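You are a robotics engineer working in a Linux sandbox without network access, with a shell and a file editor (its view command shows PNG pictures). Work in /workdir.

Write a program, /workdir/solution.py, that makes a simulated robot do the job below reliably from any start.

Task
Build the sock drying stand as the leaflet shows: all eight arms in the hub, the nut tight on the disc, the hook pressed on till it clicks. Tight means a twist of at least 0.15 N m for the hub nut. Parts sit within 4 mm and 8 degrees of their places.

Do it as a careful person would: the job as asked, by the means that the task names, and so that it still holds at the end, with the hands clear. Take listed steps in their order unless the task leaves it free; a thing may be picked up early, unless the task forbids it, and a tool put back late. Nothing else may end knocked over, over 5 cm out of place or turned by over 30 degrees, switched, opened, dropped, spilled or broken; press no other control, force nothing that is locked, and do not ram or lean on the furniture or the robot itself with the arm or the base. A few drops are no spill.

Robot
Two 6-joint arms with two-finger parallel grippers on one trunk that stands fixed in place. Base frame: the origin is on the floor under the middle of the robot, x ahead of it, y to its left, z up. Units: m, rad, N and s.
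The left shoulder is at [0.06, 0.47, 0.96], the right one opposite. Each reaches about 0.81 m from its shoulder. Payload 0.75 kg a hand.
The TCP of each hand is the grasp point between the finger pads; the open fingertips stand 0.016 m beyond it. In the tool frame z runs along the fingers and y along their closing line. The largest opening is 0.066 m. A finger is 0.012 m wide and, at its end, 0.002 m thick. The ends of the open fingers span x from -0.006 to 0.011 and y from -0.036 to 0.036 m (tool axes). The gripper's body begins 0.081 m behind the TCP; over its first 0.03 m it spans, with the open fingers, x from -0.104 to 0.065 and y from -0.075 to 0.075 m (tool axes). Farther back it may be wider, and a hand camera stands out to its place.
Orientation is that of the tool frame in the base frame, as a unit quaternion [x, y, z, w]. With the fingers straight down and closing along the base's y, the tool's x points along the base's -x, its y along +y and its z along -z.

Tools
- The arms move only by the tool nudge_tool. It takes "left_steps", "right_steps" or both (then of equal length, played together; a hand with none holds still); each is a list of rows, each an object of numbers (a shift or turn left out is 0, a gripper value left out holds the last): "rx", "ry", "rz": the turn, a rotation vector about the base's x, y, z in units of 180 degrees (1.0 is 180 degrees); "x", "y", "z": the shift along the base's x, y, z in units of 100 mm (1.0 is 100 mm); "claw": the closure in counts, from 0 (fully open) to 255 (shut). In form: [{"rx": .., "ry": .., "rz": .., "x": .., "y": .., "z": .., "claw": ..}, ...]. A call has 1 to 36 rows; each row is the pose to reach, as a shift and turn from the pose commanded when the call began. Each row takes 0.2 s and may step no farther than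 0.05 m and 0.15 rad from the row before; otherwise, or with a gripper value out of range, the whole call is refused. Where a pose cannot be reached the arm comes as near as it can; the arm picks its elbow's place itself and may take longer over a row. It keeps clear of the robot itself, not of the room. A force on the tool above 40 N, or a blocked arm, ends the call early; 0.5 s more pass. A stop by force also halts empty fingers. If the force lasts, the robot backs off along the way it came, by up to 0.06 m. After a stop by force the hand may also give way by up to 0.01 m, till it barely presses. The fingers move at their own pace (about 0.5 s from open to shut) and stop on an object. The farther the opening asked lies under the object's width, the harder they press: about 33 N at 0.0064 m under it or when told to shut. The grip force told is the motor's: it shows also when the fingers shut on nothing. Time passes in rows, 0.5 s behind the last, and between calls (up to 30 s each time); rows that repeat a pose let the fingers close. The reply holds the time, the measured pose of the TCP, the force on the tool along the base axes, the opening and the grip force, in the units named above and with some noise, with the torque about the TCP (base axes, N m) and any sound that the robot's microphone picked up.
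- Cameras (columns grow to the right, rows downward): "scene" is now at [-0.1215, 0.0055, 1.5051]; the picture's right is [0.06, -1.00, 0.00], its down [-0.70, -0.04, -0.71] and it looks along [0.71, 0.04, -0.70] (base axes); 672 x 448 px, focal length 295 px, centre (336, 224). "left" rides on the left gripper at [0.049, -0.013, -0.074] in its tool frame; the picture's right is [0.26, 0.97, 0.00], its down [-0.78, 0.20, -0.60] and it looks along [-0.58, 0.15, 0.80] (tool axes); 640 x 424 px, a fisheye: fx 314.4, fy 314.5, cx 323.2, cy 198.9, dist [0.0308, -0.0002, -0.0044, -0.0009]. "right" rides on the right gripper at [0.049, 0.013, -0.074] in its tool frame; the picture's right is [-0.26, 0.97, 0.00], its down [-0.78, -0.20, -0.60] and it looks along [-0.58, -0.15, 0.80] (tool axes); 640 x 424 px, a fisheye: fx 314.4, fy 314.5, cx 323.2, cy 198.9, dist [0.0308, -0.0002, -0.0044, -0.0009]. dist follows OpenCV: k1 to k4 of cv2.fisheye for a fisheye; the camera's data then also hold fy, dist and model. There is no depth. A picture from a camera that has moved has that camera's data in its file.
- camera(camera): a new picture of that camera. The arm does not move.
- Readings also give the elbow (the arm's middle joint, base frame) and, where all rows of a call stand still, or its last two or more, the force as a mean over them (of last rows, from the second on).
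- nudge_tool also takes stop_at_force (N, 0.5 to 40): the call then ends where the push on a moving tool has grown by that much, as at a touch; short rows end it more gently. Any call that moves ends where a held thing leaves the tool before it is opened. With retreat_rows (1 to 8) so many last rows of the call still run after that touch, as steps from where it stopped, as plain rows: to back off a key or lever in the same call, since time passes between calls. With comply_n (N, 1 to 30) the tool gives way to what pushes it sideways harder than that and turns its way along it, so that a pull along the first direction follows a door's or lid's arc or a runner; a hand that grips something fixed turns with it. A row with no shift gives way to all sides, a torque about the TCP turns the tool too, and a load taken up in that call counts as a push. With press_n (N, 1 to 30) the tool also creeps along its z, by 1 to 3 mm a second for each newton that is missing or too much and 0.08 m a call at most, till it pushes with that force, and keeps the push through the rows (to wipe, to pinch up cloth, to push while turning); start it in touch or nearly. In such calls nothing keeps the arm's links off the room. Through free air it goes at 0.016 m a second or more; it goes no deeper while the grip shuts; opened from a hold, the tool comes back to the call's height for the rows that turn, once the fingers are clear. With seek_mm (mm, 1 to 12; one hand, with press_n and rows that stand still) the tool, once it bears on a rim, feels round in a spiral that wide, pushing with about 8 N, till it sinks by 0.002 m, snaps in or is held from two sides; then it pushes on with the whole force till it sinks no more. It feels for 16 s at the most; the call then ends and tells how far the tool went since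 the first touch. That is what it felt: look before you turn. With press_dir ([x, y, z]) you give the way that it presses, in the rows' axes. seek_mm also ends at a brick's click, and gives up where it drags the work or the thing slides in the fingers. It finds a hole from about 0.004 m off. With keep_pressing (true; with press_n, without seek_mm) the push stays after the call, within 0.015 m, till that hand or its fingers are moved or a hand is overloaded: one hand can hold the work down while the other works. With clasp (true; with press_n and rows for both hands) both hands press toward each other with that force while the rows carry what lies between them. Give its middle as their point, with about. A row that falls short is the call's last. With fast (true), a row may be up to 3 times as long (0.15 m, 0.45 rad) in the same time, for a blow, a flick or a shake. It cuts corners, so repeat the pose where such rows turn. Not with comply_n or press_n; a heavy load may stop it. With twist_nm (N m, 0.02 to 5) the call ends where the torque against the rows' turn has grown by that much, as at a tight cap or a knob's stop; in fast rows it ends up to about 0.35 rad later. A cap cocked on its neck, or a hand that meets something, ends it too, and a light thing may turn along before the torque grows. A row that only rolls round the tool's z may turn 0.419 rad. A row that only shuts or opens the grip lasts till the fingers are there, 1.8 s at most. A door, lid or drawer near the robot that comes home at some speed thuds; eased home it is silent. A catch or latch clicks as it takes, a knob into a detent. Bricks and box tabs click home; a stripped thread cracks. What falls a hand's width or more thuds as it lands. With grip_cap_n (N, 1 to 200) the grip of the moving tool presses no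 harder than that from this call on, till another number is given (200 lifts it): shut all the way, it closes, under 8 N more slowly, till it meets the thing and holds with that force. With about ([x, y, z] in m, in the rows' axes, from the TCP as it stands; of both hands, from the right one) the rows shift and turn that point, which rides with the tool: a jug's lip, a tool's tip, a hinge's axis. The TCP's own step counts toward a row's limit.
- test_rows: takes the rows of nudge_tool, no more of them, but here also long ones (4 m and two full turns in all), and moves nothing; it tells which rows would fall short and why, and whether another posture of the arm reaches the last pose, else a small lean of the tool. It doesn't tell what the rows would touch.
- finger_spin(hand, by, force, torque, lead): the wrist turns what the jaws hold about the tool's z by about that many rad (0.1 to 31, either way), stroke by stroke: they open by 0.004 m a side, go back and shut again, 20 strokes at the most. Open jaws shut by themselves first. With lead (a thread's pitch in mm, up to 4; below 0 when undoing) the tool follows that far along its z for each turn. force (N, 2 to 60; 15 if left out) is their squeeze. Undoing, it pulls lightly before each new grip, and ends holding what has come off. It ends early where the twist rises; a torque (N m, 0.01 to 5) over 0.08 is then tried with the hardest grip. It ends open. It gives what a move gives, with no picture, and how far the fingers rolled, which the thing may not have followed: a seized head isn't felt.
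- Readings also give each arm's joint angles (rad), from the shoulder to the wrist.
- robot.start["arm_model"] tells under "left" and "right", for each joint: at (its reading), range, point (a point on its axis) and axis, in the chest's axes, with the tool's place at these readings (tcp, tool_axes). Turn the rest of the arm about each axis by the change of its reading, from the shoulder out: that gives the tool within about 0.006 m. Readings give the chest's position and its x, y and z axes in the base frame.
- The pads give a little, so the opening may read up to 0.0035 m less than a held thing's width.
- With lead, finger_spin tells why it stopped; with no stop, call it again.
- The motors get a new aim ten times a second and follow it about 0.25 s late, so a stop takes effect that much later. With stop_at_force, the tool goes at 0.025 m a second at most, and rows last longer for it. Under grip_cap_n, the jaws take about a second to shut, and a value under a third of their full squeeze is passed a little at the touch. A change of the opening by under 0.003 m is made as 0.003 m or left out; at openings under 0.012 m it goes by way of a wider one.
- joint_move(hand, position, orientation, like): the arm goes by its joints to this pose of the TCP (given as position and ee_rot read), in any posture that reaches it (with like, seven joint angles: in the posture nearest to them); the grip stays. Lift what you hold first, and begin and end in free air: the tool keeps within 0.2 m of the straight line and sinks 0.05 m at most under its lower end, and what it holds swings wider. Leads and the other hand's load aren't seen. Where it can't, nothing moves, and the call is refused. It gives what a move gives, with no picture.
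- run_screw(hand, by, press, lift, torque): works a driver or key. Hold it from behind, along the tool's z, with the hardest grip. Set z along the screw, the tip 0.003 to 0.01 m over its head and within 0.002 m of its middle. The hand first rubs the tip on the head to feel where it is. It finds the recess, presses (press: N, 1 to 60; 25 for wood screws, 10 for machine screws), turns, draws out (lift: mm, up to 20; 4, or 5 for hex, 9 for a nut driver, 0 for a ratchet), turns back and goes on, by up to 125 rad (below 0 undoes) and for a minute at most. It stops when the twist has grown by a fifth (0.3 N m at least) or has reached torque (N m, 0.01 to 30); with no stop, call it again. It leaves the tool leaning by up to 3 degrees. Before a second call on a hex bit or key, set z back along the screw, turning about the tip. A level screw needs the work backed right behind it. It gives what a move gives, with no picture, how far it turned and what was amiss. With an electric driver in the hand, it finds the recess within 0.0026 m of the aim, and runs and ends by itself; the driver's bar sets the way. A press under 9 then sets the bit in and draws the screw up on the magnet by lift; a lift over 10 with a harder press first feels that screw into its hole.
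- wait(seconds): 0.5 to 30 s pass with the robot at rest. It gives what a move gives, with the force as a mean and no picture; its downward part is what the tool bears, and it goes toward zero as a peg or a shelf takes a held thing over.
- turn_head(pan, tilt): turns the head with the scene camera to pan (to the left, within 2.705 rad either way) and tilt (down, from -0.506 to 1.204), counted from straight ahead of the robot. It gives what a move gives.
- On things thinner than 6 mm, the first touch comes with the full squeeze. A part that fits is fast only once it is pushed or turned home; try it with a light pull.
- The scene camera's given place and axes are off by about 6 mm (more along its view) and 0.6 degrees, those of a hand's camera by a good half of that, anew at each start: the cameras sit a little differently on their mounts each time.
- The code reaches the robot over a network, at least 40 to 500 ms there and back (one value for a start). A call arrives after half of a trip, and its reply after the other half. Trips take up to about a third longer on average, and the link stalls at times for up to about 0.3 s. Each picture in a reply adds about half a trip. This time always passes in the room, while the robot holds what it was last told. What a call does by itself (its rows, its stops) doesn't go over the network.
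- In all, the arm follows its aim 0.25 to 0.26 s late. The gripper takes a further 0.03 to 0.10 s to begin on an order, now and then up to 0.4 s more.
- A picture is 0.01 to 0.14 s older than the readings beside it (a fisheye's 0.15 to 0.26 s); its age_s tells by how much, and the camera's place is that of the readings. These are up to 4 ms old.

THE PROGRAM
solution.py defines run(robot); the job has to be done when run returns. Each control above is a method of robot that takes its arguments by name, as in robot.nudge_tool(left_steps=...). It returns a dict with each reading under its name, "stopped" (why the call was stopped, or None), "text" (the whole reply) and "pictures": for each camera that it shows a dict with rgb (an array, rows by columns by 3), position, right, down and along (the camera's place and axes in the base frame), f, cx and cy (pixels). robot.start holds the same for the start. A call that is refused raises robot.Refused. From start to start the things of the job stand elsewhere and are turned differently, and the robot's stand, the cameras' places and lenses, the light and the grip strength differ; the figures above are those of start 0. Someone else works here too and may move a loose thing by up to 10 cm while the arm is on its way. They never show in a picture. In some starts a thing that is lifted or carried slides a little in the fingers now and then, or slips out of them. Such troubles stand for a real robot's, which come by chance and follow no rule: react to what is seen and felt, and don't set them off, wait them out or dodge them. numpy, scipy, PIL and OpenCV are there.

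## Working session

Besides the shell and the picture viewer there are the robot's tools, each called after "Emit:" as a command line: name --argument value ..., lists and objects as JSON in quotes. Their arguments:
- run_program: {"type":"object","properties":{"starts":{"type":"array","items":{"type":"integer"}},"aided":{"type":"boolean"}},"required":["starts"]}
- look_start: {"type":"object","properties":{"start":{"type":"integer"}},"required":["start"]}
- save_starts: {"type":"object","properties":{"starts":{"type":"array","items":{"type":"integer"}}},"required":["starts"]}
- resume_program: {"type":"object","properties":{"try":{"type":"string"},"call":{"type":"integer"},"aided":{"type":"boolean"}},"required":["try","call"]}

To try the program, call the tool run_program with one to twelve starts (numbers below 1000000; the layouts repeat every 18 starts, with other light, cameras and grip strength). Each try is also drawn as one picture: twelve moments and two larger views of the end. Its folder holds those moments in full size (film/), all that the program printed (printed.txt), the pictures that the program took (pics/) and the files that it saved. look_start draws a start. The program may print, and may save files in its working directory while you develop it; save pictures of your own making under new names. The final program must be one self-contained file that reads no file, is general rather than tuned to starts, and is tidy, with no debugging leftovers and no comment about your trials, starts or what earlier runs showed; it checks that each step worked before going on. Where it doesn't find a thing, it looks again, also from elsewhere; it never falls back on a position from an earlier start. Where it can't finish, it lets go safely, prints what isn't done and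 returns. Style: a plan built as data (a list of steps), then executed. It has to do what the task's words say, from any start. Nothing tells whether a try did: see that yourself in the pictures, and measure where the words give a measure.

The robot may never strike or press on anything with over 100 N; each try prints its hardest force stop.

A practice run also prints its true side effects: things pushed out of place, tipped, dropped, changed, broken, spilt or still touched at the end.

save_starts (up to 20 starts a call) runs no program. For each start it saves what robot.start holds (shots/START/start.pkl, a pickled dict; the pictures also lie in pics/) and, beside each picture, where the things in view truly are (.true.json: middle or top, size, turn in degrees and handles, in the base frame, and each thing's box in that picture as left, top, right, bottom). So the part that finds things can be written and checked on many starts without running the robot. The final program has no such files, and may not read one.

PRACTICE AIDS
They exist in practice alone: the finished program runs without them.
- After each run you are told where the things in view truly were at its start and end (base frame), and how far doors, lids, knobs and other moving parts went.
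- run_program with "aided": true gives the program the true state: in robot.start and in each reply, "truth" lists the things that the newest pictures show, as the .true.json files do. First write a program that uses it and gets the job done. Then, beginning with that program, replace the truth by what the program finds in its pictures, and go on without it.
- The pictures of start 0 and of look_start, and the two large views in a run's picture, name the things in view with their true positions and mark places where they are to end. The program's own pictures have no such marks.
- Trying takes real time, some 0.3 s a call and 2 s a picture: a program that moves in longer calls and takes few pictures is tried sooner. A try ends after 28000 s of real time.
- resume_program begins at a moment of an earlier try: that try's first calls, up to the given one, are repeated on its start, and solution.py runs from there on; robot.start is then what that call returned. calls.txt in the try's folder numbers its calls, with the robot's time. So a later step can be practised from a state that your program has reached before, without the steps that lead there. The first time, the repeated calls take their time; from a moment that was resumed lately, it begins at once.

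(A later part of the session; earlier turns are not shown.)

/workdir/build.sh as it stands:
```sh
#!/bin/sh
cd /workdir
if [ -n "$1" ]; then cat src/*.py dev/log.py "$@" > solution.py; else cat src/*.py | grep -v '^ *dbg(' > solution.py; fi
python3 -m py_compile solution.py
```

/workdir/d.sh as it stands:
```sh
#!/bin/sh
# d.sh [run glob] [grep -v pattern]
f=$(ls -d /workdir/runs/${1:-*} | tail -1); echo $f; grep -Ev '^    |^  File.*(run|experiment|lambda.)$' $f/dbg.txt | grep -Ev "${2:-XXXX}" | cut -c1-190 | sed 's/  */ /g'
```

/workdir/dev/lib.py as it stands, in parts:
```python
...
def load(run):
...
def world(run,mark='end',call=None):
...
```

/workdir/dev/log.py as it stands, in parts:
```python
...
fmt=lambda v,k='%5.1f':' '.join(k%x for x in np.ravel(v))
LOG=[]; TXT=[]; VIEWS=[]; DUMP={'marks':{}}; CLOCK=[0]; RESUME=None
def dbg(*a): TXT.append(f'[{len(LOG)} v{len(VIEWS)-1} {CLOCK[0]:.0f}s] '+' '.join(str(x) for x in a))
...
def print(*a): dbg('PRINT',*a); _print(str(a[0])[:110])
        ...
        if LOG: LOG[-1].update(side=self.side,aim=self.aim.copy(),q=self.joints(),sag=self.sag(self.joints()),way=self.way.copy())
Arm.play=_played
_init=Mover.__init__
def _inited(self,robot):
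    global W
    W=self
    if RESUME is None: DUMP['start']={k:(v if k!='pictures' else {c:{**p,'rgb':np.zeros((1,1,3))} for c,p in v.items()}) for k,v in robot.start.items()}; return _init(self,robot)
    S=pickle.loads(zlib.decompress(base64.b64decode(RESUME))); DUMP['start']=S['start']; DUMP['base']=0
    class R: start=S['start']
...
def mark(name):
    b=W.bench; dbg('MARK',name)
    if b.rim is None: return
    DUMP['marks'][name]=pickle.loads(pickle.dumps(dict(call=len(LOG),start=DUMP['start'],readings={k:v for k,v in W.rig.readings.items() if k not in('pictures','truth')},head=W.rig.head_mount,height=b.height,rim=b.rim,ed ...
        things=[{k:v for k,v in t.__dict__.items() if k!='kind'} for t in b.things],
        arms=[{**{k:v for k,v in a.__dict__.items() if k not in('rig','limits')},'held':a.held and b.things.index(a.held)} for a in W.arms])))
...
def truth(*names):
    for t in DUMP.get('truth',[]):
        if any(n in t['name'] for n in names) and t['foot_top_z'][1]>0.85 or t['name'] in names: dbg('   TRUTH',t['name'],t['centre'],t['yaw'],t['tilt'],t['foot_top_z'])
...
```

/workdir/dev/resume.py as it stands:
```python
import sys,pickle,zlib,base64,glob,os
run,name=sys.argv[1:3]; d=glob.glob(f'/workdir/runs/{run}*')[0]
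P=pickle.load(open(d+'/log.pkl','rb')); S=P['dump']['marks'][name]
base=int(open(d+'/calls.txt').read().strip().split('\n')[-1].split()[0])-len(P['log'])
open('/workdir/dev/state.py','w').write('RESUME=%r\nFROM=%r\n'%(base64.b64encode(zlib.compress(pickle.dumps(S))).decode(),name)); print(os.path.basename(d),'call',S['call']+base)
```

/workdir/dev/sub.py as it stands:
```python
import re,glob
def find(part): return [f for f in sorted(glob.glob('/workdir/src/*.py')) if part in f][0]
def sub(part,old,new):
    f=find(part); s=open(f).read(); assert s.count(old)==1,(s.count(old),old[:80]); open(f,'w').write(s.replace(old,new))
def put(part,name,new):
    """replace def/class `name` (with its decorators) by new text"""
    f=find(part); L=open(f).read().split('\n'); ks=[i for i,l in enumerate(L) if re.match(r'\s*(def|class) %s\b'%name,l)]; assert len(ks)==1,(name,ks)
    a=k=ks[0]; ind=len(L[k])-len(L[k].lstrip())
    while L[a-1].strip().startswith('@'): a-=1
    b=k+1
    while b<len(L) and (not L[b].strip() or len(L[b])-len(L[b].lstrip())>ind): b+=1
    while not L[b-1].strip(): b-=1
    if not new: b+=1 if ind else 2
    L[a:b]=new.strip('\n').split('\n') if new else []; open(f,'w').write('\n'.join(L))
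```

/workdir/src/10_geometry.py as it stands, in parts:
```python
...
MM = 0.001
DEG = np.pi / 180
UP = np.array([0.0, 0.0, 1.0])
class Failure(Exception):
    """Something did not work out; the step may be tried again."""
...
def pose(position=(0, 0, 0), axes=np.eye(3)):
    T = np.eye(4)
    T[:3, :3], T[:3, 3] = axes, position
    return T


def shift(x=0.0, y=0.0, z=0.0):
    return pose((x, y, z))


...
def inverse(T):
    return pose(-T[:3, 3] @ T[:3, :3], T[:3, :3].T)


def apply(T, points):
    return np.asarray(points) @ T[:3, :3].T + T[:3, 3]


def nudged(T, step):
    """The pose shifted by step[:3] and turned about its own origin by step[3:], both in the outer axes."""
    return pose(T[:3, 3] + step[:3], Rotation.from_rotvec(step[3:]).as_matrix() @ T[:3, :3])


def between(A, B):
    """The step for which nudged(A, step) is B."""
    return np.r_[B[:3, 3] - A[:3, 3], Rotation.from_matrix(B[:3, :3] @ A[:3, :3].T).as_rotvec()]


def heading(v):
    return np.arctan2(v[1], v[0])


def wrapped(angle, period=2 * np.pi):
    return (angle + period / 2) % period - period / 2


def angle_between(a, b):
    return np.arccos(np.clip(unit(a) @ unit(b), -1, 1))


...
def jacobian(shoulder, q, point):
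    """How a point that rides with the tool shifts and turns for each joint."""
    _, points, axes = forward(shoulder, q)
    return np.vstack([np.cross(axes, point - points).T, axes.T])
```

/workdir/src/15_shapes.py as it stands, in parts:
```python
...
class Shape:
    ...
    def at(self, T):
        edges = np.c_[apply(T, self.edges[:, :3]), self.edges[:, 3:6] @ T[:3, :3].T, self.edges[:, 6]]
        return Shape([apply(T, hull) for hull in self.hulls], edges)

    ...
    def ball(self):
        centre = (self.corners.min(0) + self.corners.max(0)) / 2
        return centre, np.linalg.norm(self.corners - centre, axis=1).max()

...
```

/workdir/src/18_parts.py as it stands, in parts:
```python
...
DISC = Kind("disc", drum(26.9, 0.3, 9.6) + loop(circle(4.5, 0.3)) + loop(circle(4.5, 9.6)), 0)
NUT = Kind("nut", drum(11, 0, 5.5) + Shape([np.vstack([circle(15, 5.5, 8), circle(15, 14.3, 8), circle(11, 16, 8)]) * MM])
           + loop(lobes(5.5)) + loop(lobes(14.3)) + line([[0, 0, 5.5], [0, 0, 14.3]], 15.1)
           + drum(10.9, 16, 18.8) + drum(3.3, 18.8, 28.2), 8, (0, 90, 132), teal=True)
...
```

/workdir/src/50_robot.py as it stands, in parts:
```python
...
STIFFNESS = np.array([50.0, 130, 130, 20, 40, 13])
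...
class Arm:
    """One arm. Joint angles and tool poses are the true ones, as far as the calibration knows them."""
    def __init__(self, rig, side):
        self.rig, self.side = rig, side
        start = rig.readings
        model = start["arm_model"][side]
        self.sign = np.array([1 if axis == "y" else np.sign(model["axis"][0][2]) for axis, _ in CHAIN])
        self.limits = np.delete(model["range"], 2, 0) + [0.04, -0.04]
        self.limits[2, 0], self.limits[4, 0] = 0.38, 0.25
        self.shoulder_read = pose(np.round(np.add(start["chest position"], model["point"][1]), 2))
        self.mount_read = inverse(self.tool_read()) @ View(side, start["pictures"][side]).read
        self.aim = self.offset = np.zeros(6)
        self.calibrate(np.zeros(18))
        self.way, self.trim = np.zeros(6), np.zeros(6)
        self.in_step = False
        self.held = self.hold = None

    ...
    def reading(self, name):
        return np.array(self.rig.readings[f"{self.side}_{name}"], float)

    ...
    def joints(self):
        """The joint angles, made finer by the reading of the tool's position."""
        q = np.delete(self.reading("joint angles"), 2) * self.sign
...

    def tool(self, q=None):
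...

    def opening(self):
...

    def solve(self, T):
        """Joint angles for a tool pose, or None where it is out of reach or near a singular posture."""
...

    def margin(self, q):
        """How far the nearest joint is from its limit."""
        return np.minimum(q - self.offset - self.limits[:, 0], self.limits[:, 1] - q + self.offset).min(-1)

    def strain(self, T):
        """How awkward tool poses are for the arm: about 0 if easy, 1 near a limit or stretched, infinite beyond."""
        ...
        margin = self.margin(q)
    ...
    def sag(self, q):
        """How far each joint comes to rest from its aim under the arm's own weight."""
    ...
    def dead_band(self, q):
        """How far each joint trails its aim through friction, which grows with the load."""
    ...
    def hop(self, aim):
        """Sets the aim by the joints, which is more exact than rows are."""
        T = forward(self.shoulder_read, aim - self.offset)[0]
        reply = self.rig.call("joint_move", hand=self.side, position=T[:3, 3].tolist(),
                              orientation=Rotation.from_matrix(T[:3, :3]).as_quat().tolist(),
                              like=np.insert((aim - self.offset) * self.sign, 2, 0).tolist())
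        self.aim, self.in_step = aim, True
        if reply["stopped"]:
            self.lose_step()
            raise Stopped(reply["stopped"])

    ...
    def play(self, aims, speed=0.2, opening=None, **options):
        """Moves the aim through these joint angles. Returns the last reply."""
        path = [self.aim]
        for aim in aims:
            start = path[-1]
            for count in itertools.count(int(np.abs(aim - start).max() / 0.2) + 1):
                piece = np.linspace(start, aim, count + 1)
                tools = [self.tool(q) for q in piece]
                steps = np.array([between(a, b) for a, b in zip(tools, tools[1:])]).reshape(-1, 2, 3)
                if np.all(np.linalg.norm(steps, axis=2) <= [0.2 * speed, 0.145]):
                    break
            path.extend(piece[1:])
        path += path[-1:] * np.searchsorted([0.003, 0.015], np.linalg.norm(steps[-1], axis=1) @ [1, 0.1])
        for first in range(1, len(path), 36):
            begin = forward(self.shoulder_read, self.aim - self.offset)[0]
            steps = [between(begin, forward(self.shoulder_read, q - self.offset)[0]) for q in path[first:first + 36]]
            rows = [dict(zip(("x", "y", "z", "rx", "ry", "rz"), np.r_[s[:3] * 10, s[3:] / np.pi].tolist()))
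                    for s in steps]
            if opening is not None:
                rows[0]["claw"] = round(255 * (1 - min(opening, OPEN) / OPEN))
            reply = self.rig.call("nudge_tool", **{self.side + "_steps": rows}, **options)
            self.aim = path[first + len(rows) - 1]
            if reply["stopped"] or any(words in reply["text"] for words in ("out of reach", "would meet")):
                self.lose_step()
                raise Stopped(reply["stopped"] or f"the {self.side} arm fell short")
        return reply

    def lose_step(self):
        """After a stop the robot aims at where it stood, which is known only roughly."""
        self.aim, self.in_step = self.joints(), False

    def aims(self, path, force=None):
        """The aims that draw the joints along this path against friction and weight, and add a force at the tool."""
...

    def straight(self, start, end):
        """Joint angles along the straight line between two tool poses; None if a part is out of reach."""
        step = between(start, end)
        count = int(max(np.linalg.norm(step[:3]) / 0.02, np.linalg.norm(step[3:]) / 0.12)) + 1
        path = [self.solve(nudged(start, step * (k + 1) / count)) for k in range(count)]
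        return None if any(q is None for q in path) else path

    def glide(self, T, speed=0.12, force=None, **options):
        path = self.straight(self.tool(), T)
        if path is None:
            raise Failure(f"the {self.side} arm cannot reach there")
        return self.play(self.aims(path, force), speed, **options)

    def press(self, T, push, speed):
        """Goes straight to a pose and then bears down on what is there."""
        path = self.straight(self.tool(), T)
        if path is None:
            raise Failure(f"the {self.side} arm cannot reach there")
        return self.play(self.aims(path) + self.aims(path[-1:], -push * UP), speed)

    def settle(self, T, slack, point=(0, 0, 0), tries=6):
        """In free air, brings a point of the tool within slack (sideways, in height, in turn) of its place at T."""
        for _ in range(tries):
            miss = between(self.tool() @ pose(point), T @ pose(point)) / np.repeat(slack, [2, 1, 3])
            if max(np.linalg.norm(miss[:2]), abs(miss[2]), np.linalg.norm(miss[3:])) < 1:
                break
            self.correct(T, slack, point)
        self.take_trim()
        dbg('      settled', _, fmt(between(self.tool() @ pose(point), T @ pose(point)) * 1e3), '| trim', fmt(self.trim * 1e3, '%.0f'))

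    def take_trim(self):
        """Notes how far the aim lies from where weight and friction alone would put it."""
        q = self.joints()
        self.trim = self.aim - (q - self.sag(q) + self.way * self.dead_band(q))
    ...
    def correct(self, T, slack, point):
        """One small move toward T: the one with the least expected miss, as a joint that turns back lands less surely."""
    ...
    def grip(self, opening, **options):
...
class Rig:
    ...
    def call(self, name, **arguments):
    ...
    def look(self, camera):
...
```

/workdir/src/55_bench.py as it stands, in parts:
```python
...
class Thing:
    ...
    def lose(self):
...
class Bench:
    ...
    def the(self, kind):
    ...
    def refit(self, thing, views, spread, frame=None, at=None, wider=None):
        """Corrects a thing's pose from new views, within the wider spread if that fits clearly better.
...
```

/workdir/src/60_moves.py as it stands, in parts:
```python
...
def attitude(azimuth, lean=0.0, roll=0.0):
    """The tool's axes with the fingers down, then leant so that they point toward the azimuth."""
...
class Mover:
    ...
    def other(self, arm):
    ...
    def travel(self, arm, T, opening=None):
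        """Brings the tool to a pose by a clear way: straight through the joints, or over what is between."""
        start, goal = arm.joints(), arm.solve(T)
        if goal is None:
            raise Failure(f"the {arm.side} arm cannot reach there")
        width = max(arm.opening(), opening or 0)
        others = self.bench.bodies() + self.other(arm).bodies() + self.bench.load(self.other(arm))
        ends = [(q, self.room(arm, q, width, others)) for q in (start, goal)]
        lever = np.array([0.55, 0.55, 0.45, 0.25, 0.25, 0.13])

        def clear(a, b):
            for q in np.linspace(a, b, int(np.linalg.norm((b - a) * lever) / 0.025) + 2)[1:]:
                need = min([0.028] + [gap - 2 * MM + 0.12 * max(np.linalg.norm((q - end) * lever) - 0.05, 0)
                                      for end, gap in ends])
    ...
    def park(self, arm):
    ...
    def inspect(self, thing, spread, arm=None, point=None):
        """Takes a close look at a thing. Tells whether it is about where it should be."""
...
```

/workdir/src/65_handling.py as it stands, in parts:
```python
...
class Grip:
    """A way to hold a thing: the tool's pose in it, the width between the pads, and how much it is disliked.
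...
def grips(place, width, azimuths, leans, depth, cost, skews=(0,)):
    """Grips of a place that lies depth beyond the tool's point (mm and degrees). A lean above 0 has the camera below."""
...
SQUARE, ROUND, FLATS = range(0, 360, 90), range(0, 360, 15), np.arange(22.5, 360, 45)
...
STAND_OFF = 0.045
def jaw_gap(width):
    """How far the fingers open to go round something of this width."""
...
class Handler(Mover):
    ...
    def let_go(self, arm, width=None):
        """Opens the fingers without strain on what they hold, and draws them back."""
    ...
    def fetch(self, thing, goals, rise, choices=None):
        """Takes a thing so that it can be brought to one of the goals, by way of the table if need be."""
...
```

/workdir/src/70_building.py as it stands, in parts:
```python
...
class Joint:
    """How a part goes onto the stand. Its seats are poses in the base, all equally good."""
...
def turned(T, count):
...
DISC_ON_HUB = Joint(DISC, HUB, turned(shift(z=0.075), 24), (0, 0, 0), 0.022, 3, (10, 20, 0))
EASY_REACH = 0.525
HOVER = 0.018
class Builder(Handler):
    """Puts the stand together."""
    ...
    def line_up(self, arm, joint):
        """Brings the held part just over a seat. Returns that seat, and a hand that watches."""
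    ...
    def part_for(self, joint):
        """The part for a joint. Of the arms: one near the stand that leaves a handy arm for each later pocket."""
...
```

```bash
cd /workdir && python3 - <<'E'
s=open('dev/log.py').read()
s=s.replace('''Arm.play=_played
''','''Arm.play=_played
_hop=Arm.hop
def _hopped(self,*a,**k):
    try: return _hop(self,*a,**k)
    finally: LOG[-1].update(side=self.side,aim=self.aim.copy(),q=self.joints(),sag=self.sag(self.joints()),way=self.way.copy())
Arm.hop=_hopped
''')
open('dev/log.py','w').write(s)
E
cat > /tmp/a.py <<'E'
exec(open('/workdir/dev/lib.py').read())
L,V,D=load('020*'); w=world('020'); arm=w.arms[1]; q0=None
for k in [3,4,5,6,7]+list(range(13,26)):
    c=L[k]
    if c['name']=='camera': continue
    w.rig.readings=c['r']; q=arm.joints()
    a=c['aim'] if 'aim' in c else np.delete(c['kw']['like'],2)*arm.sign+arm.offset
    if q0 is None: q0=q; a0=a
    print(k,c['name'][:5],'daim',fmt((a-a0)*1e3,'%4.0f'),'| dq',fmt((q-q0)*1e3,'%4.0f'),'| lag',fmt((a+arm.sag(q)-q)*1e3,'%5.1f')); q0=q; a0=a
print(fmt(arm.dead_band(q)*1e3),fmt(arm.sag(q)*1e3))
E
python3 /tmp/a.py
```

```text
3 nudge daim    0    0    0    0    0    0 | dq    0    0    0    0    0    0 | lag   5.4  13.5  -1.0   1.0   4.0  -1.1
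4 nudge daim  -14   31   28   -3  -57   -1 | dq   -8   32   23   -1  -49    0 | lag  -1.2  12.2   3.6  -0.5  -4.0  -2.0
5 joint daim    0    0    6    6  -11  -12 | dq    0    7    1    1   -9   -7 | lag  -1.3   4.9   8.9   4.2  -6.1  -7.4
6 joint daim   -0   -0  -19    1   17   12 | dq   -0   -0   -9    4   19   -2 | lag  -0.9   5.0  -1.1   1.3  -7.6   6.7
7 nudge daim    0    0    0    0    0    0 | dq   -0    1    0   -0   -3    2 | lag  -0.7   4.2  -1.3   1.4  -4.3   4.7
13 nudge daim  520 -195 -468  406  122 2725 | dq  526 -204 -443  408  110 2725 | lag  -6.6  15.9 -22.3  -6.2  10.7   4.9
14 joint daim   -0    3   -0   -9  -10    1 | dq   -1   13  -21  -10    5    0 | lag  -5.8   5.9  -1.2  -4.6  -4.4   5.6
15 joint daim    0    1    0    7   13    2 | dq    0    0    1   -0   -2    0 | lag  -5.8   6.7  -1.8   2.0  10.6   7.7
16 joint daim    0    0    0    2   11    2 | dq    0    0   -0    3   14    1 | lag  -5.9   6.7  -1.4   0.7   7.6   9.1
19 joint daim   -0    6    0   -0   -1    0 | dq   -0    8   -4    0   14    4 | lag  -5.8   4.5   2.2   0.2  -7.5   5.5
20 joint daim   -0   -0   -0   -0  -15  -13 | dq    0    1   -1   -0  -15    0 | lag  -6.0   3.4   3.7  -0.2  -7.3  -7.1
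21 joint daim    0    0    0   -1    9   -3 | dq    0   -0    0   -0   -2    0 | lag  -6.0   3.5   3.5  -1.1   3.6 -10.1
22 joint daim    0    0    0   -1    7   -3 | dq   -1    0   -0   -3    7   -5 | lag  -5.4   3.5   3.6   1.2   3.6  -8.0
23 joint daim   10   -1   37    1  -25   -4 | dq    1    0   31    1  -21   -6 | lag   3.7   2.5   9.8   0.9  -0.2  -5.9
24 nudge daim   -0  -26   73    7  -78  -16 | dq    0  -15   73    7  -83  -19 | lag   3.0  -8.8  10.4   0.3   4.6  -3.0
25 nudge daim   -0   24  -16    0    4    9 | dq    0    0   -0    0    2    0 | lag   2.9  14.7  -5.0   0.3   6.8   6.2
  4.2  11.8   7.9   2.2   1.9   4.6   0.2  18.0  10.8  -3.2   1.6   0.0
```

```bash
cd /workdir && cat > dev/lag.py <<'E'
exec(open('/workdir/dev/lib.py').read())
L,V,D=load(sys.argv[1]+'*'); w=world(sys.argv[1]); q0=None
for k in range(int(sys.argv[2]),int(sys.argv[3])):
    c=L[k]
    if c['name'] not in ('joint_move','nudge_tool'): continue
    arm=w.rig.arms[c.get('side') or c['kw']['hand']]
    w.rig.readings=c['r']; q=arm.joints()
    a=c['aim'] if 'aim' in c else np.delete(c['kw']['like'],2)*arm.sign+arm.offset
    if q0 is None: q0=q; a0=a
    tau=jacobian(arm.shoulder_read,q-arm.offset,arm.reading('position')).T@np.r_[arm.reading('ft_force'),arm.reading('wrist_torque')]
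    print(k,c['name'][0],'da',fmt((a-a0)*1e3,'%3.0f'),'| dq',fmt((q-q0)*1e3,'%3.0f'),'| lag',fmt((a+arm.sag(q)-q)*1e3,'%3.0f'),'| tau/K',fmt(-tau/STIFFNESS*1e3,'%3.0f')); q0=q; a0=a
print(fmt(arm.dead_band(q)*1e3),fmt(arm.sag(q)*1e3))
E
python3 dev/lag.py 020 13 26;python3 dev/lag.py 019 50 66
```

```text
13 n da   0   0   0   0   0   0 | dq   0   0   0   0   0   0 | lag  -7  16 -22  -6  11   5 | tau/K -15  -9 -24   5 -56  -1
14 j da  -0   3  -0  -9 -10   1 | dq  -1  13 -21 -10   5   0 | lag  -6   6  -1  -5  -4   6 | tau/K -17  -9 -25   4 -59   3
15 j da   0   1   0   7  13   2 | dq   0   0   1  -0  -2   0 | lag  -6   7  -2   2  11   8 | tau/K   0   8  11  -4  20   6
16 j da   0   0   0   2  11   2 | dq   0   0  -0   3  14   1 | lag  -6   7  -1   1   8   9 | tau/K -10   3  -1  -6  -9  10
19 j da  -0   6   0  -0  -1   0 | dq  -0   8  -4   0  14   4 | lag  -6   4   2   0  -7   5 | tau/K -19  -9 -25  13 -60   9
20 j da  -0  -0  -0  -0 -15 -13 | dq   0   1  -1  -0 -15   0 | lag  -6   3   4  -0  -7  -7 | tau/K -19  -7 -15  -3 -36  -2
21 j da   0   0   0  -1   9  -3 | dq   0  -0   0  -0  -2   0 | lag  -6   4   4  -1   4 -10 | tau/K  10   5  11  -7  25  -9
22 j da   0   0   0  -1   7  -3 | dq  -1   0  -0  -3   7  -5 | lag  -5   3   4   1   4  -8 | tau/K -11   6   5 -19   5 -10
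23 j da  10  -1  37   1 -25  -4 | dq   1   0  31   1 -21  -6 | lag   4   2  10   1  -0  -6 | tau/K  12   8  12  -6  22  -8
24 n da  -0 -26  73   7 -78 -16 | dq   0 -15  73   7 -83 -19 | lag   3  -9  10   0   5  -3 | tau/K  11  16  28 -11  53  -7
25 n da  -0  24 -16   0   4   9 | dq   0   0  -0   0   2   0 | lag   3  15  -5   0   7   6 | tau/K  -2   3 -15  11 -45   7
  4.2  11.8   7.9   2.2   1.9   4.6   0.2  18.0  10.8  -3.2   1.6   0.0
50 j da   0   0   0   0   0   0 | dq   0   0   0   0   0   0 | lag   4   9  -7   7  -4   3 | tau/K  24  -1 -16 -13 -38  10
51 j da  -0   2  -0   5  11 -11 | dq   0   3  -2   9   9  -5 | lag   4   8  -5   4  -2  -3 | tau/K  36   2 -17 -16 -45  -3
52 j da   0   3  -2   7  -7  -4 | dq   2   6  -4   0  -0   0 | lag   2   5  -4  11  -8  -7 | tau/K  27   0 -18 -24 -43  -1
53 j da   2   6  -4   1  -0  -3 | dq   0   1  -0   9  -9  -5 | lag   4  10  -7   3   1  -5 | tau/K  21  -2 -18 -31 -39  -8
54 j da   0   1  -0  10   7  16 | dq   0   2  -1   1   2   7 | lag   4   8  -7  11   6   4 | tau/K  17   4 -10  -5 -30   7
55 j da   0   2  -1 -20  -0 -15 | dq   0   2  -0 -14   2   0 | lag   4   9  -7   5   3 -11 | tau/K   4   0  -8 -22 -19 -10
56 j da   0   2  -0 -15   4   0 | dq  -0   1  -0 -12   2  -4 | lag   4  10  -7   3   4  -6 | tau/K  24   3 -16 -26 -40  -8
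57 j da  -0   1  -0   6   1  -4 | dq   1   4  -2  -0   5  -3 | lag   3   7  -5   9   0  -7 | tau/K  14   1 -10 -19 -26  -4
58 j da -12 -21  14 -20   6  -3 | dq  -5  -0   2 -12   7 -11 | lag  -4 -14   8   2  -1   1 | tau/K -34  -1  17  19  43   3
59 j da  -5  -2   3   9  -5  10 | dq  -7   0   2   7  -3   2 | lag  -3 -16   9   4  -4   9 | tau/K -31  -7   8   9  35   8
60 j da  -5   1 -20 -14  -4  -0 | dq  -2   0   0 -18  -7  12 | lag  -6 -16 -12   7  -0  -3 | tau/K -11 -16 -10 -28   3   3
61 j da  13  32  -1   6  -4  -7 | dq   2   8  -6   9  -4  -5 | lag   5   9  -7   4  -1  -6 | tau/K  32  -0 -19 -24 -45  -4
62 j da   3   7  18   9  -6  14 | dq   5   7   3   5  -5   5 | lag   4   9   9   7  -1   3 | tau/K  -9   8   9  19   9   3
63 j da   3 -25   2   4   7   5 | dq   3   1   3   4   3   5 | lag   3 -17   7   7   3   3 | tau/K -28  -5  17  24  50   6
64 j da -10   3 -20 -18  -8 -13 | dq  -0   0  -7  -9  -0  -5 | lag  -6 -13  -5  -2  -5  -4 | tau/K  -5 -13 -13 -40  -7 -12
65 j da  14  30  16  -9  -3  -4 | dq   1   6   1 -10  -7  -3 | lag   6  10  10  -0  -1  -5 | tau/K  11  11   8  17  -1  -9
  4.2  11.7   7.1   2.2   1.9   4.6  -0.0  17.8   9.4   8.7  -1.5   0.0
```

```bash
cd /workdir
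cat > /tmp/ed.py <<'E'
exec(open('/workdir/dev/sub.py').read())
sub('50_','''        self.in_step = False
        self.held''','''        self.in_step = self.by_joints = False
        self.held''')
sub('50_','self.aim, self.in_step = aim, True\n','self.aim, self.in_step, self.by_joints = aim, True, True\n')
sub('50_','self.aim = path[first + len(rows) - 1]','self.aim, self.by_joints = path[first + len(rows) - 1], False')
sub('50_','self.aim, self.in_step = self.joints(), False','self.aim, self.in_step, self.by_joints = self.joints(), False, False')
put('50_','settle','''
    def settle(self, T, slack, point=(0, 0, 0), tries=6):
        """In free air, brings a point of the tool within slack (sideways, in height, in turn) of its place at T."""
        if not self.by_joints:
            self.hop(*self.aims([self.reach(T)]))
        for _ in range(tries):
            miss = between(self.tool() @ pose(point), T @ pose(point)) / np.repeat(slack, [2, 1, 3])
            if max(np.linalg.norm(miss[:2]), abs(miss[2]), np.linalg.norm(miss[3:])) < 1:
                break
            self.correct(T, slack, point)
        self.take_trim()
        dbg('      settled', _, fmt(between(self.tool() @ pose(point), T @ pose(point)) * 1e3), '| trim', fmt(self.trim * 1e3, '%.0f'))
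''')
put('50_','straight','''
    def straight(self, T):
        """Joint angles along the straight line to a tool pose."""
        start = self.tool()
        step = between(start, T)
        count = int(max(np.linalg.norm(step[:3]) / 0.02, np.linalg.norm(step[3:]) / 0.12)) + 1
        return [self.reach(nudged(start, step * (k + 1) / count)) for k in range(count)]
''')
put('50_','glide','''
    def glide(self, T, speed=0.12, force=None, **options):
        return self.play(self.aims(self.straight(T), force), speed, **options)
''')
put('50_','press','''
    def press(self, T, push, speed):
        """Goes straight to a pose and then bears down on what is there."""
        path = self.straight(T)
        return self.play(self.aims(path) + self.aims(path[-1:], -push * UP), speed)
''')
sub('50_','''    def margin(self, q):''','''    def reach(self, T):
        q = self.solve(T)
        if q is None:
            raise Failure(f"the {self.side} arm cannot reach there")
        return q

    def margin(self, q):''')
sub('60_','''        start, goal = arm.joints(), arm.solve(T)
        if goal is None:
            raise Failure(f"the {arm.side} arm cannot reach there")
''','''        start, goal = arm.joints(), arm.reach(T)
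''')
sub('70_','''EASY_REACH = 0.525''','''NUT_ON_DISC = Joint(NUT, DISC, turned(shift(z=0.0096), 24), (0, 0, 0), 0.011, 3, (10, 20, 0),
                    grips((0, 0, 10), 29, FLATS, range(-15, 16, 3), 10, lambda lean: (lean / 10) ** 2))
EASY_REACH = 0.525''')
E
python3 /tmp/ed.py
cat > dev/e11.py <<'E'
def experiment(robot):
    w=Builder(robot); joint=NUT_ON_DISC; thing,base=w.part_for(joint),w.bench.the(DISC)
    arm=w.fetch(thing,[base.pose@s for s in joint.seats],joint.depth+HOVER,joint.grips)
    seat,helper=w.line_up(arm,joint); mark('lined')
    home=base.pose@seat@inverse(arm.hold)
    def see(tag):
        w.rig.look(helper.side); dbg('EXP',tag,fmt(1e3*between(home,arm.tool())),fmt(arm.joints(),'%.2f'),arm.reading('ft_force'),arm.reading('wrist_torque'),arm.opening()); truth('nut')
    arm.hop(*arm.aims([arm.reach(shift(z=-0.005)@arm.tool())])); see('down')
    arm.hop(*arm.aims([arm.reach(shift(z=-0.003)@arm.tool())],-1.5*UP)); see('push'); mark('on')
    r=w.rig.call('finger_spin',hand=arm.side,by=6.3,lead=1.25,torque=0.22); see('spin1')
    r=w.rig.call('finger_spin',hand=arm.side,by=12.6,lead=1.25,torque=0.22); see('spin2')
E
python3 dev/resume.py 020 disc; ./build.sh dev/state.py dev/e11.py
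```

```text
020_start6 call 357
```

Emit:
resume_program --try "020_start6" --call 357 --aided true

```text
start 6: the program ran to its end; ended at 656 s after 30 calls; force stops 0; side effects: sa arm2 is still touched; sa arm5 is still touched; picture: runs/021_start6/film.png
truly, at the start (base frame, m): sock stand foot middle [0.571, -0.045, 0.768], turned -135.0 degrees; square pole middle [0.638, -0.423, 0.821], turned -77.0 degrees; sock stand hub middle [0.615, -0.351, 0.794], turned -104.0 degrees; peg arm middle [0.417, 0.183, 0.782], turned -80.0 degrees; peg arm middle [0.452, 0.189, 0.782], turned -80.0 degrees; peg arm middle [0.488, 0.195, 0.782], turned -80.0 degrees; peg arm middle [0.523, 0.202, 0.782], turned -80.0 degrees; peg arm middle [0.559, 0.208, 0.782], turned -80.0 degrees; peg arm middle [0.594, 0.214, 0.782], turned -80.0 degrees; peg arm middle [0.63, 0.22, 0.782], turned -80.0 degrees; peg arm middle [0.665, 0.227, 0.782], turned -80.0 degrees; locking disc middle [0.468, -0.353, 0.751], turned 155.0 degrees; hub nut middle [0.369, -0.394, 0.752], turned -21.0 degrees; sock stand hook middle [0.54, -0.337, 0.752], turned 108.0 degrees
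truly, at the end (base frame, m): sock stand foot middle [0.379, -0.01, 0.768], turned -118.0 degrees; square pole middle [0.379, -0.009, 0.829], turned -28.0 degrees; sock stand hub middle [0.379, -0.009, 0.914], turned -118.0 degrees; peg arm middle [0.414, 0.184, 0.782], turned -80.0 degrees; peg arm middle [0.417, 0.062, 0.907], turned 62.0 degrees; peg arm middle [0.307, 0.029, 0.907], turned 152.0 degrees; peg arm middle [0.355, 0.068, 0.906], turned 107.0 degrees; peg arm middle [0.341, -0.08, 0.908], turned -118.0 degrees; peg arm middle [0.45, -0.047, 0.909], turned -28.0 degrees; peg arm middle [0.627, 0.222, 0.782], turned -80.0 degrees; peg arm middle [0.662, 0.228, 0.782], turned -80.0 degrees; locking disc middle [0.378, -0.008, 0.947], turned 18.0 degrees; hub nut middle [0.378, -0.008, 0.973], turned 86.0 degrees; sock stand hook middle [0.539, -0.337, 0.752], turned 107.0 degrees; arm board middle [0.539, 0.202, 0.769], turned -80.0 degrees
Looking from elsewhere, as the left arm has no clear way.
```

```bash
cd /workdir && ./d.sh '*' 'XXX'
```

```text
/workdir/runs/021_start6
[0 v-1 0s] fetch nut (1.5413382768129027, 1, 30, [0, 5])
[0 v-1 0s] grasp nut right lean 9 x up -0.16 cost 0.8
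[0 v-1 0s] travel left [0, 1] 0.51 -0.38 1.83 0.01 1.70 -0.02 room 30 30
[1 v-1 525s] travel right [0, 2, 8, 1] 0.17 0.28 2.17 0.11 0.77 -2.64 room 26 30
[3 v0 533s] refit nut m 0.43 s 64 0.3 -0.6 0.1 3.5 6.8 3.4 
[5 v0 535s] settled 0 0.3 -0.1 0.6 0.1 -2.1 0.7 | trim -0 -2 0 -1 -0 -1
[7 v0 537s] settled 0 -1.1 0.4 -0.5 -0.7 5.0 -0.5 | trim 1 -0 0 -1 3 2
[8 v0 539s] shut 0.0299 32.9 1.1 -0.4 0.4 0.7 -4.8 0.5
[9 v0 541s] travel right [0, 11, 1] 0.96 0.64 0.82 -0.00 1.54 0.01 room 26 19
[10 v0 546s] PRINT Looking from elsewhere, as the left arm has no clear way.
[10 v0 546s] travel left [0, 1] -0.48 0.23 1.85 -1.35 1.05 1.90 room 30 30
[13 v2 553s] refit nut m 0.43 s 94 -0.2 0.1 -0.1 14.0 -4.9 0.8 
[13 v2 553s] refit disc m 0.64 s 100 -0.5 1.2 0.1 -0.8 -5.4 -1.2 
[16 v2 556s] settled 1 0.2 -0.2 -1.2 2.5 -2.7 5.2 | trim -0 -5 -0 1 0 -2
[18 v4 556s] refit nut m 0.43 s 93 -0.0 0.2 0.0 11.5 -4.5 0.9 
[18 v4 556s] refit disc m 0.62 s 93 0.0 0.6 0.2 0.0 -0.6 0.3 
[22 v4 560s] settled 3 0.3 -0.8 -0.3 -5.9 -5.2 1.8 | trim -0 -6 7 -7 -0 1
[22 v4 560s] MARK lined
[24 v5 561s] EXP down 0.7 -1.1 7.0 -1.7 -0.4 -2.1 0.97 0.66 0.85 -0.02 1.51 0.02 [10.1 11.3 3.5] [-0.13 0.15 0.01] 0.0299
[24 v5 561s] TRUTH hub nut [0.379, -0.01, 0.973] -124.0 0 [0.959, 0.988]
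[26 v6 562s] EXP push 0.6 -2.0 6.9 0.8 -6.8 -1.6 0.97 0.65 0.86 -0.02 1.50 0.02 [ 7.8 10.2 6.9] [-0.05 0.06 0.03] 0.0299
[26 v6 562s] TRUTH hub nut [0.379, -0.011, 0.973] -124.0 1 [0.959, 0.988]
[26 v6 562s] MARK on
[27 v6 592s] TEXT ['fingers rolled: 2.67', 'strokes: 5', 'stopped: the arm has no room for the strokes']
[28 v7 592s] EXP spin1 -2.0 -3.1 1.6 261.1 257.0 -2998.3 0.97 0.64 0.90 -0.02 1.48 3.04 [ 1.2 1.1 -0.1] [-0.05 0.07 0.08] 0.0302
[28 v7 592s] TRUTH hub nut [0.378, -0.008, 0.973] 86.0 1 [0.958, 0.988]
[29 v7 656s] TEXT ['fingers rolled: 0.052', 'strokes: 3']
[30 v8 656s] EXP spin2 0.3 0.5 -15.9 226.2 270.9 -3011.1 0.96 0.67 0.91 0.00 1.45 3.04 [-0.7 0.7 3.7] [-0.13 -0.02 0.04] 0.0658
[30 v8 656s] TRUTH hub nut [0.378, -0.008, 0.973] 86.0 1 [0.958, 0.988]
[30 v8 656s] MARK end
[30 v8 656s] cpu 3.30047682 wall 171.84319925308228
```

```bash
cd /workdir
cat > /tmp/ed.py <<'E'
exec(open('/workdir/dev/sub.py').read())
put('65_','grasp','''
    def approach(self, arm, thing, grip):
        """Brings the open fingers round a thing, after a last look at it from just before it. Returns the pose aimed at."""
        dbg('grasp', thing.kind.name, arm.side, 'lean %.0f' % (angle_between(grip.pose[:3, 2], -UP) / DEG), 'x up %.2f' % grip.pose[2, 0], 'skew %.0f' % (angle_between(grip.pose[:3, 1], grip.askew[:3, 1]) / DEG), 'cost %.1f' % grip.cost)
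        self.park(self.other(arm))
        self.travel(arm, thing.pose @ grip.askew @ shift(z=-STAND_OFF), jaw_gap(grip.width))
        turning = min(0.06, 2 * MM / thing.kind.shape.ball[1])
        spread = [2.5 * MM, 2.5 * MM, 1.5 * MM, 0.012, 0.012, turning if thing.kind.sides else 0.001]
        if not self.bench.refit(thing, [self.rig.look(arm.side)], spread):
            thing.lose()
            raise Failure(f"the {thing.kind.name} is not where it was")
        T, tips = thing.pose @ grip.askew, (0, 0, 0.01)
        arm.glide(T @ shift(z=-0.026))
        arm.settle(T @ shift(z=-0.023), (1.5 * MM, 2.5 * MM, 0.03), tips)
        arm.glide(T @ shift(z=-0.003), 0.06)
        arm.settle(T, (1.2 * MM, 1.2 * MM, 0.03), tips, tries=2)
        return T

    def grasp(self, arm, thing, grip):
        T = self.approach(arm, thing, grip)
        arm.grip(0)
        dbg('   shut', arm.opening(), arm.reading('grip_force'), fmt(1e3 * between(T, arm.tool())))
        if not -4 * MM < arm.opening() - grip.width < 3 * MM:
            self.let_go(arm, grip.width)
            raise Failure(f"the fingers did not close on the {thing.kind.name}")
        off_centre = between(np.eye(4), inverse(T) @ arm.tool()) * [1, 0, 1, 0, 1, 0]
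        arm.held, arm.hold = thing, inverse(grip.pose @ nudged(np.eye(4), off_centre))
''')
E
python3 /tmp/ed.py
cat > dev/e11.py <<'E'
def experiment(robot):
    w=Builder(robot); nut=w.bench.the(NUT); arm=w.arms[1]; w.let_go(arm); w.rig.look('left'); truth('nut'); mark('free')
    options=[]; STROKE=np.pi; ROLL=np.eye(6)[5]
    for arm in w.arms:
        azimuth = heading(nut.middle - arm.shoulder[:3, 3])
        roll = wrapped(azimuth - heading(nut.pose[:3, 0]) - np.pi/8, np.pi/4) - STROKE/2
        for lean in range(0, 19, 2):
            T = pose(apply(nut.pose, (0,0,0.01))) @ attitude(azimuth, lean*DEG, roll) @ shift(z=-0.01)
            options.append((arm.strain(T @ shift(z=-STAND_OFF)) + (lean/10)**2, arm, inverse(nut.pose)@T))
    c,arm,G=min(options,key=lambda o:o[0])
    T=w.approach(arm,nut,Grip(G,0.03,0,G)); T0=T
    def see(tag): dbg('EXP',tag,fmt(1e3*between(T0,arm.tool())[:3]),'q6 %.3f lag %.0f'%(arm.joints()[5],1e3*(arm.aim-arm.joints())[5]),arm.reading('ft_force'),'%.2f'%(arm.reading('wrist_torque')@arm.tool()[:3,2]),arm.opening(),arm.reading('grip_force'))
    for k in range(16):
        arm.grip(0,grip_cap_n=8); aim=arm.aims([arm.joints()],-1.0*UP)[0]
        try: arm.play([aim+STROKE*ROLL],twist_nm=0.1)
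        except Stopped: see('stop'); break
        see('end'); arm.grip(0.04)
        if k%3==0: w.rig.look(arm.side); truth('nut')
        T=shift(z=-min(0.000625*(k+1),0.007))@T0
        arm.settle(T,(0.8*MM,1.5*MM,0.03),(0,0,0.01),2); mark(f's{k}')
    w.rig.look(arm.side); truth('nut','hub','disc'); mark('stop')
E
python3 dev/resume.py 021 on; ./build.sh dev/state.py dev/e11.py
```

```text
021_start6 call 383
```

Emit:
resume_program --try "021_start6" --call 383 --aided true

```text
start 6: the program ran to its end; ended at 799 s after 98 calls; force stops 0; side effects: sa nut is still touched; picture: runs/022_start6/film.png
truly, at the start (base frame, m): sock stand foot middle [0.571, -0.045, 0.768], turned -135.0 degrees; square pole middle [0.638, -0.423, 0.821], turned -77.0 degrees; sock stand hub middle [0.615, -0.351, 0.794], turned -104.0 degrees; peg arm middle [0.417, 0.183, 0.782], turned -80.0 degrees; peg arm middle [0.452, 0.189, 0.782], turned -80.0 degrees; peg arm middle [0.488, 0.195, 0.782], turned -80.0 degrees; peg arm middle [0.523, 0.202, 0.782], turned -80.0 degrees; peg arm middle [0.559, 0.208, 0.782], turned -80.0 degrees; peg arm middle [0.594, 0.214, 0.782], turned -80.0 degrees; peg arm middle [0.63, 0.22, 0.782], turned -80.0 degrees; peg arm middle [0.665, 0.227, 0.782], turned -80.0 degrees; locking disc middle [0.468, -0.353, 0.751], turned 155.0 degrees; hub nut middle [0.369, -0.394, 0.752], turned -21.0 degrees; sock stand hook middle [0.54, -0.337, 0.752], turned 108.0 degrees
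truly, at the end (base frame, m): sock stand foot middle [0.392, -0.011, 0.771], turned -107.0 degrees; square pole middle [0.391, -0.016, 0.832], turned -17.0 degrees; sock stand hub middle [0.389, -0.022, 0.917], turned -107.0 degrees; peg arm middle [0.414, 0.184, 0.782], turned -80.0 degrees; peg arm middle [0.414, 0.055, 0.92], turned 72.0 degrees; peg arm middle [0.311, 0.002, 0.913], turned 163.0 degrees; peg arm middle [0.351, 0.05, 0.918], turned 118.0 degrees; peg arm middle [0.365, -0.099, 0.905], turned -108.0 degrees; peg arm middle [0.466, -0.049, 0.912], turned -20.0 degrees; peg arm middle [0.627, 0.222, 0.782], turned -80.0 degrees; peg arm middle [0.662, 0.228, 0.782], turned -80.0 degrees; locking disc middle [0.389, -0.025, 0.949], turned -71.0 degrees; hub nut middle [0.388, -0.027, 0.969], turned -158.0 degrees; sock stand hook middle [0.539, -0.337, 0.752], turned 107.0 degrees; arm board middle [0.539, 0.202, 0.769], turned -80.0 degrees
```

```bash
cd /workdir && ./d.sh '*' 'settled'
```

```text
/workdir/runs/022_start6
[3 v0 565s] TRUTH hub nut [0.379, -0.009, 0.973] -116.0 0 [0.959, 0.988]
[3 v0 565s] MARK free
[3 v0 565s] grasp nut right lean 8 x up -0.02 skew 0 cost 0.0
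[3 v0 565s] travel left [0, 1] 0.51 -0.38 1.83 0.01 1.70 -0.02 room 30 30
[4 v0 571s] travel right [0, 2, 1] 0.96 0.63 0.75 0.00 1.62 -1.56 room 18 21
[6 v1 575s] refit nut m 0.41 s 61 1.8 1.1 -0.1 -1.4 1.4 94.7 
[12 v1 589s] EXP end 0.2 -0.8 -6.8 q6 1.471 lag 10 [-4.7 -6. 0.2] -0.13 0.0302 4.8
[14 v2 590s] TRUTH hub nut [0.379, -0.009, 0.973] 75.0 0 [0.958, 0.987]
[17 v2 595s] MARK s0
[19 v2 602s] EXP end -2.5 -2.8 -4.0 q6 1.469 lag 10 [ 7.5 10.2 3.8] -0.13 0.0302 6.6
[21 v2 606s] MARK s1
[23 v2 615s] EXP end 1.3 0.8 -1.2 q6 1.462 lag 11 [1.7 2.5 4.4] -0.14 0.0307 7.6
[26 v2 620s] MARK s2
[28 v2 631s] EXP end -0.3 -1.6 -2.6 q6 1.469 lag 11 [1.7 0.9 0.8] -0.13 0.0304 6.9
[30 v3 632s] TRUTH hub nut [0.379, -0.009, 0.971] -104.0 0 [0.956, 0.986]
[33 v3 637s] MARK s3
[35 v3 646s] EXP end 0.5 -0.6 -6.8 q6 1.476 lag 11 [-4.6 -6. -0.8] -0.14 0.0299 9.9
[38 v3 650s] MARK s4
[40 v3 660s] EXP end -0.0 -2.2 -2.9 q6 1.455 lag 9 [2.1 2.4 0.7] -0.14 0.0304 7.5
[44 v3 666s] MARK s5
[46 v3 676s] EXP end 2.3 0.7 -6.0 q6 1.479 lag 6 [-5.8 -7.8 -0.5] -0.15 0.0307 6.6
[48 v4 677s] TRUTH hub nut [0.38, -0.009, 0.969] 75.0 0 [0.955, 0.984]
[51 v4 682s] MARK s6
[53 v4 692s] EXP end 1.0 -1.4 -3.7 q6 1.455 lag 7 [ 3. 3.2 -0.4] -0.14 0.0307 7.2
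[57 v4 698s] MARK s7
[59 v4 705s] EXP end 0.1 -1.0 -9.5 q6 1.469 lag 10 [-1.1 -2. 4.2] -0.12 0.0299 9.5
[63 v4 711s] MARK s8
[65 v4 720s] EXP end -0.2 -2.1 -7.4 q6 1.483 lag 6 [ 2.7 2.4 -0.2] -0.10 0.0304 7.4
[67 v5 721s] TRUTH hub nut [0.379, -0.01, 0.967] -104.0 0 [0.953, 0.982]
[70 v5 726s] MARK s9
[72 v5 736s] EXP end 3.3 0.5 -8.2 q6 1.452 lag 12 [1.6 1.6 4.3] -0.11 0.0307 7.3
[76 v5 742s] MARK s10
[78 v5 753s] EXP end -0.9 -2.2 -5.4 q6 1.455 lag 13 [2.4 0.8 0. ] -0.17 0.0304 7.1
[82 v5 758s] MARK s11
[84 v5 771s] EXP end -12.0 9.6 -11.3 q6 1.469 lag 6 [-0.2 6.1 3.4] -0.11 0.0187 5.5
[86 v6 772s] TRUTH hub nut [0.378, -0.011, 0.966] -172.0 1 [0.951, 0.981]
[89 v6 777s] MARK s12
[91 v6 788s] EXP end -24.7 12.8 -10.6 q6 1.453 lag 4 [5.2 7. 1.7] -0.13 0.0 13.0
[95 v6 794s] MARK s13
[97 v6 798s] TEXT ['stopped in row 6 (right hand): the held thing left the tool; the commanded pose is now the measured one']
[97 v6 798s] EXP stop 2.8 6.0 -1.2 q6 -0.835 lag 0 [2.9 5.9 2.1] 0.07 0.0091 4.1
[98 v7 798s] TRUTH sock stand hub [0.389, -0.023, 0.917] -107.0 5 [0.866, 0.968]
[98 v7 798s] TRUTH locking disc [0.389, -0.025, 0.949] -71.0 5 [0.941, 0.958]
[98 v7 798s] TRUTH hub nut [0.387, -0.027, 0.969] -158.0 5 [0.952, 0.985]
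[98 v7 798s] MARK stop
[98 v7 798s] MARK end
[98 v7 798s] cpu 1.326918939 wall 415.9978413581848
```

```bash
cd /workdir
cat > dev/e11.py <<'E'
def experiment(robot):
    w=Builder(robot); nut=w.bench.the(NUT); arm=w.arms[1]; T0=arm.tool(); ROLL=np.eye(6)[5]
    def see(tag): dbg('EXP',tag,fmt(1e3*between(T0,arm.tool())[:3]),'q6 %.3f lag %.0f'%(arm.joints()[5],1e3*(arm.aim-arm.joints())[5]),'%.2f'%(arm.reading('wrist_torque')@arm.tool()[:3,2]),arm.opening())
    arm.grip(0,grip_cap_n=200); a=arm.aim
    for k in range(2): arm.hop(arm.aim+np.pi/2*ROLL); see('big')
    arm.grip(0.04); arm.hop(a); see('back'); arm.grip(0); mark('near'); n=0
    for k in range(36):
        arm.hop(arm.aim+0.07*ROLL); see('')
        n+=(arm.aim-arm.joints())[5]>0.03
        if n>4: break
    w.rig.look(arm.side); truth('nut','hub','disc'); arm.hop(arm.aim-ROLL*(arm.aim-arm.joints())); w.let_go(arm); w.rig.look(arm.side); truth('nut','hub','disc')
    nut.pose=shift(z=-0.0077)@nut.pose; w.inspect(nut,[2*MM,2*MM,MM,0.01,0.01,0.3]); nut.fitted=True; mark('nut')
E
python3 dev/resume.py 022 s10; ./build.sh dev/state.py dev/e11.py
```

```text
022_start6 call 459
```

Emit:
resume_program --try "022_start6" --call 459 --aided true

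```text
start 6: the program ran to its end; ended at 789 s after 49 calls; force stops 0; side effects: none; picture: runs/023_start6/film.png
truly, at the start (base frame, m): sock stand foot middle [0.571, -0.045, 0.768], turned -135.0 degrees; square pole middle [0.638, -0.423, 0.821], turned -77.0 degrees; sock stand hub middle [0.615, -0.351, 0.794], turned -104.0 degrees; peg arm middle [0.417, 0.183, 0.782], turned -80.0 degrees; peg arm middle [0.452, 0.189, 0.782], turned -80.0 degrees; peg arm middle [0.488, 0.195, 0.782], turned -80.0 degrees; peg arm middle [0.523, 0.202, 0.782], turned -80.0 degrees; peg arm middle [0.559, 0.208, 0.782], turned -80.0 degrees; peg arm middle [0.594, 0.214, 0.782], turned -80.0 degrees; peg arm middle [0.63, 0.22, 0.782], turned -80.0 degrees; peg arm middle [0.665, 0.227, 0.782], turned -80.0 degrees; locking disc middle [0.468, -0.353, 0.751], turned 155.0 degrees; hub nut middle [0.369, -0.394, 0.752], turned -21.0 degrees; sock stand hook middle [0.54, -0.337, 0.752], turned 108.0 degrees
truly, at the end (base frame, m): sock stand foot middle [0.389, -0.009, 0.768], turned -135.0 degrees; square pole middle [0.389, -0.009, 0.829], turned -45.0 degrees; sock stand hub middle [0.389, -0.009, 0.914], turned -135.0 degrees; peg arm middle [0.414, 0.184, 0.782], turned -80.0 degrees; peg arm middle [0.449, 0.046, 0.909], turned 42.0 degrees; peg arm middle [0.334, 0.051, 0.909], turned 132.0 degrees; peg arm middle [0.392, 0.072, 0.909], turned 87.0 degrees; peg arm middle [0.328, -0.064, 0.91], turned -138.0 degrees; peg arm middle [0.444, -0.069, 0.91], turned -48.0 degrees; peg arm middle [0.627, 0.222, 0.782], turned -80.0 degrees; peg arm middle [0.662, 0.228, 0.782], turned -80.0 degrees; locking disc middle [0.389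, -0.009, 0.946], turned -98.0 degrees; hub nut middle [0.389, -0.009, 0.966], turned 136.0 degrees; sock stand hook middle [0.539, -0.337, 0.752], turned 107.0 degrees; arm board middle [0.539, 0.202, 0.769], turned -80.0 degrees
```

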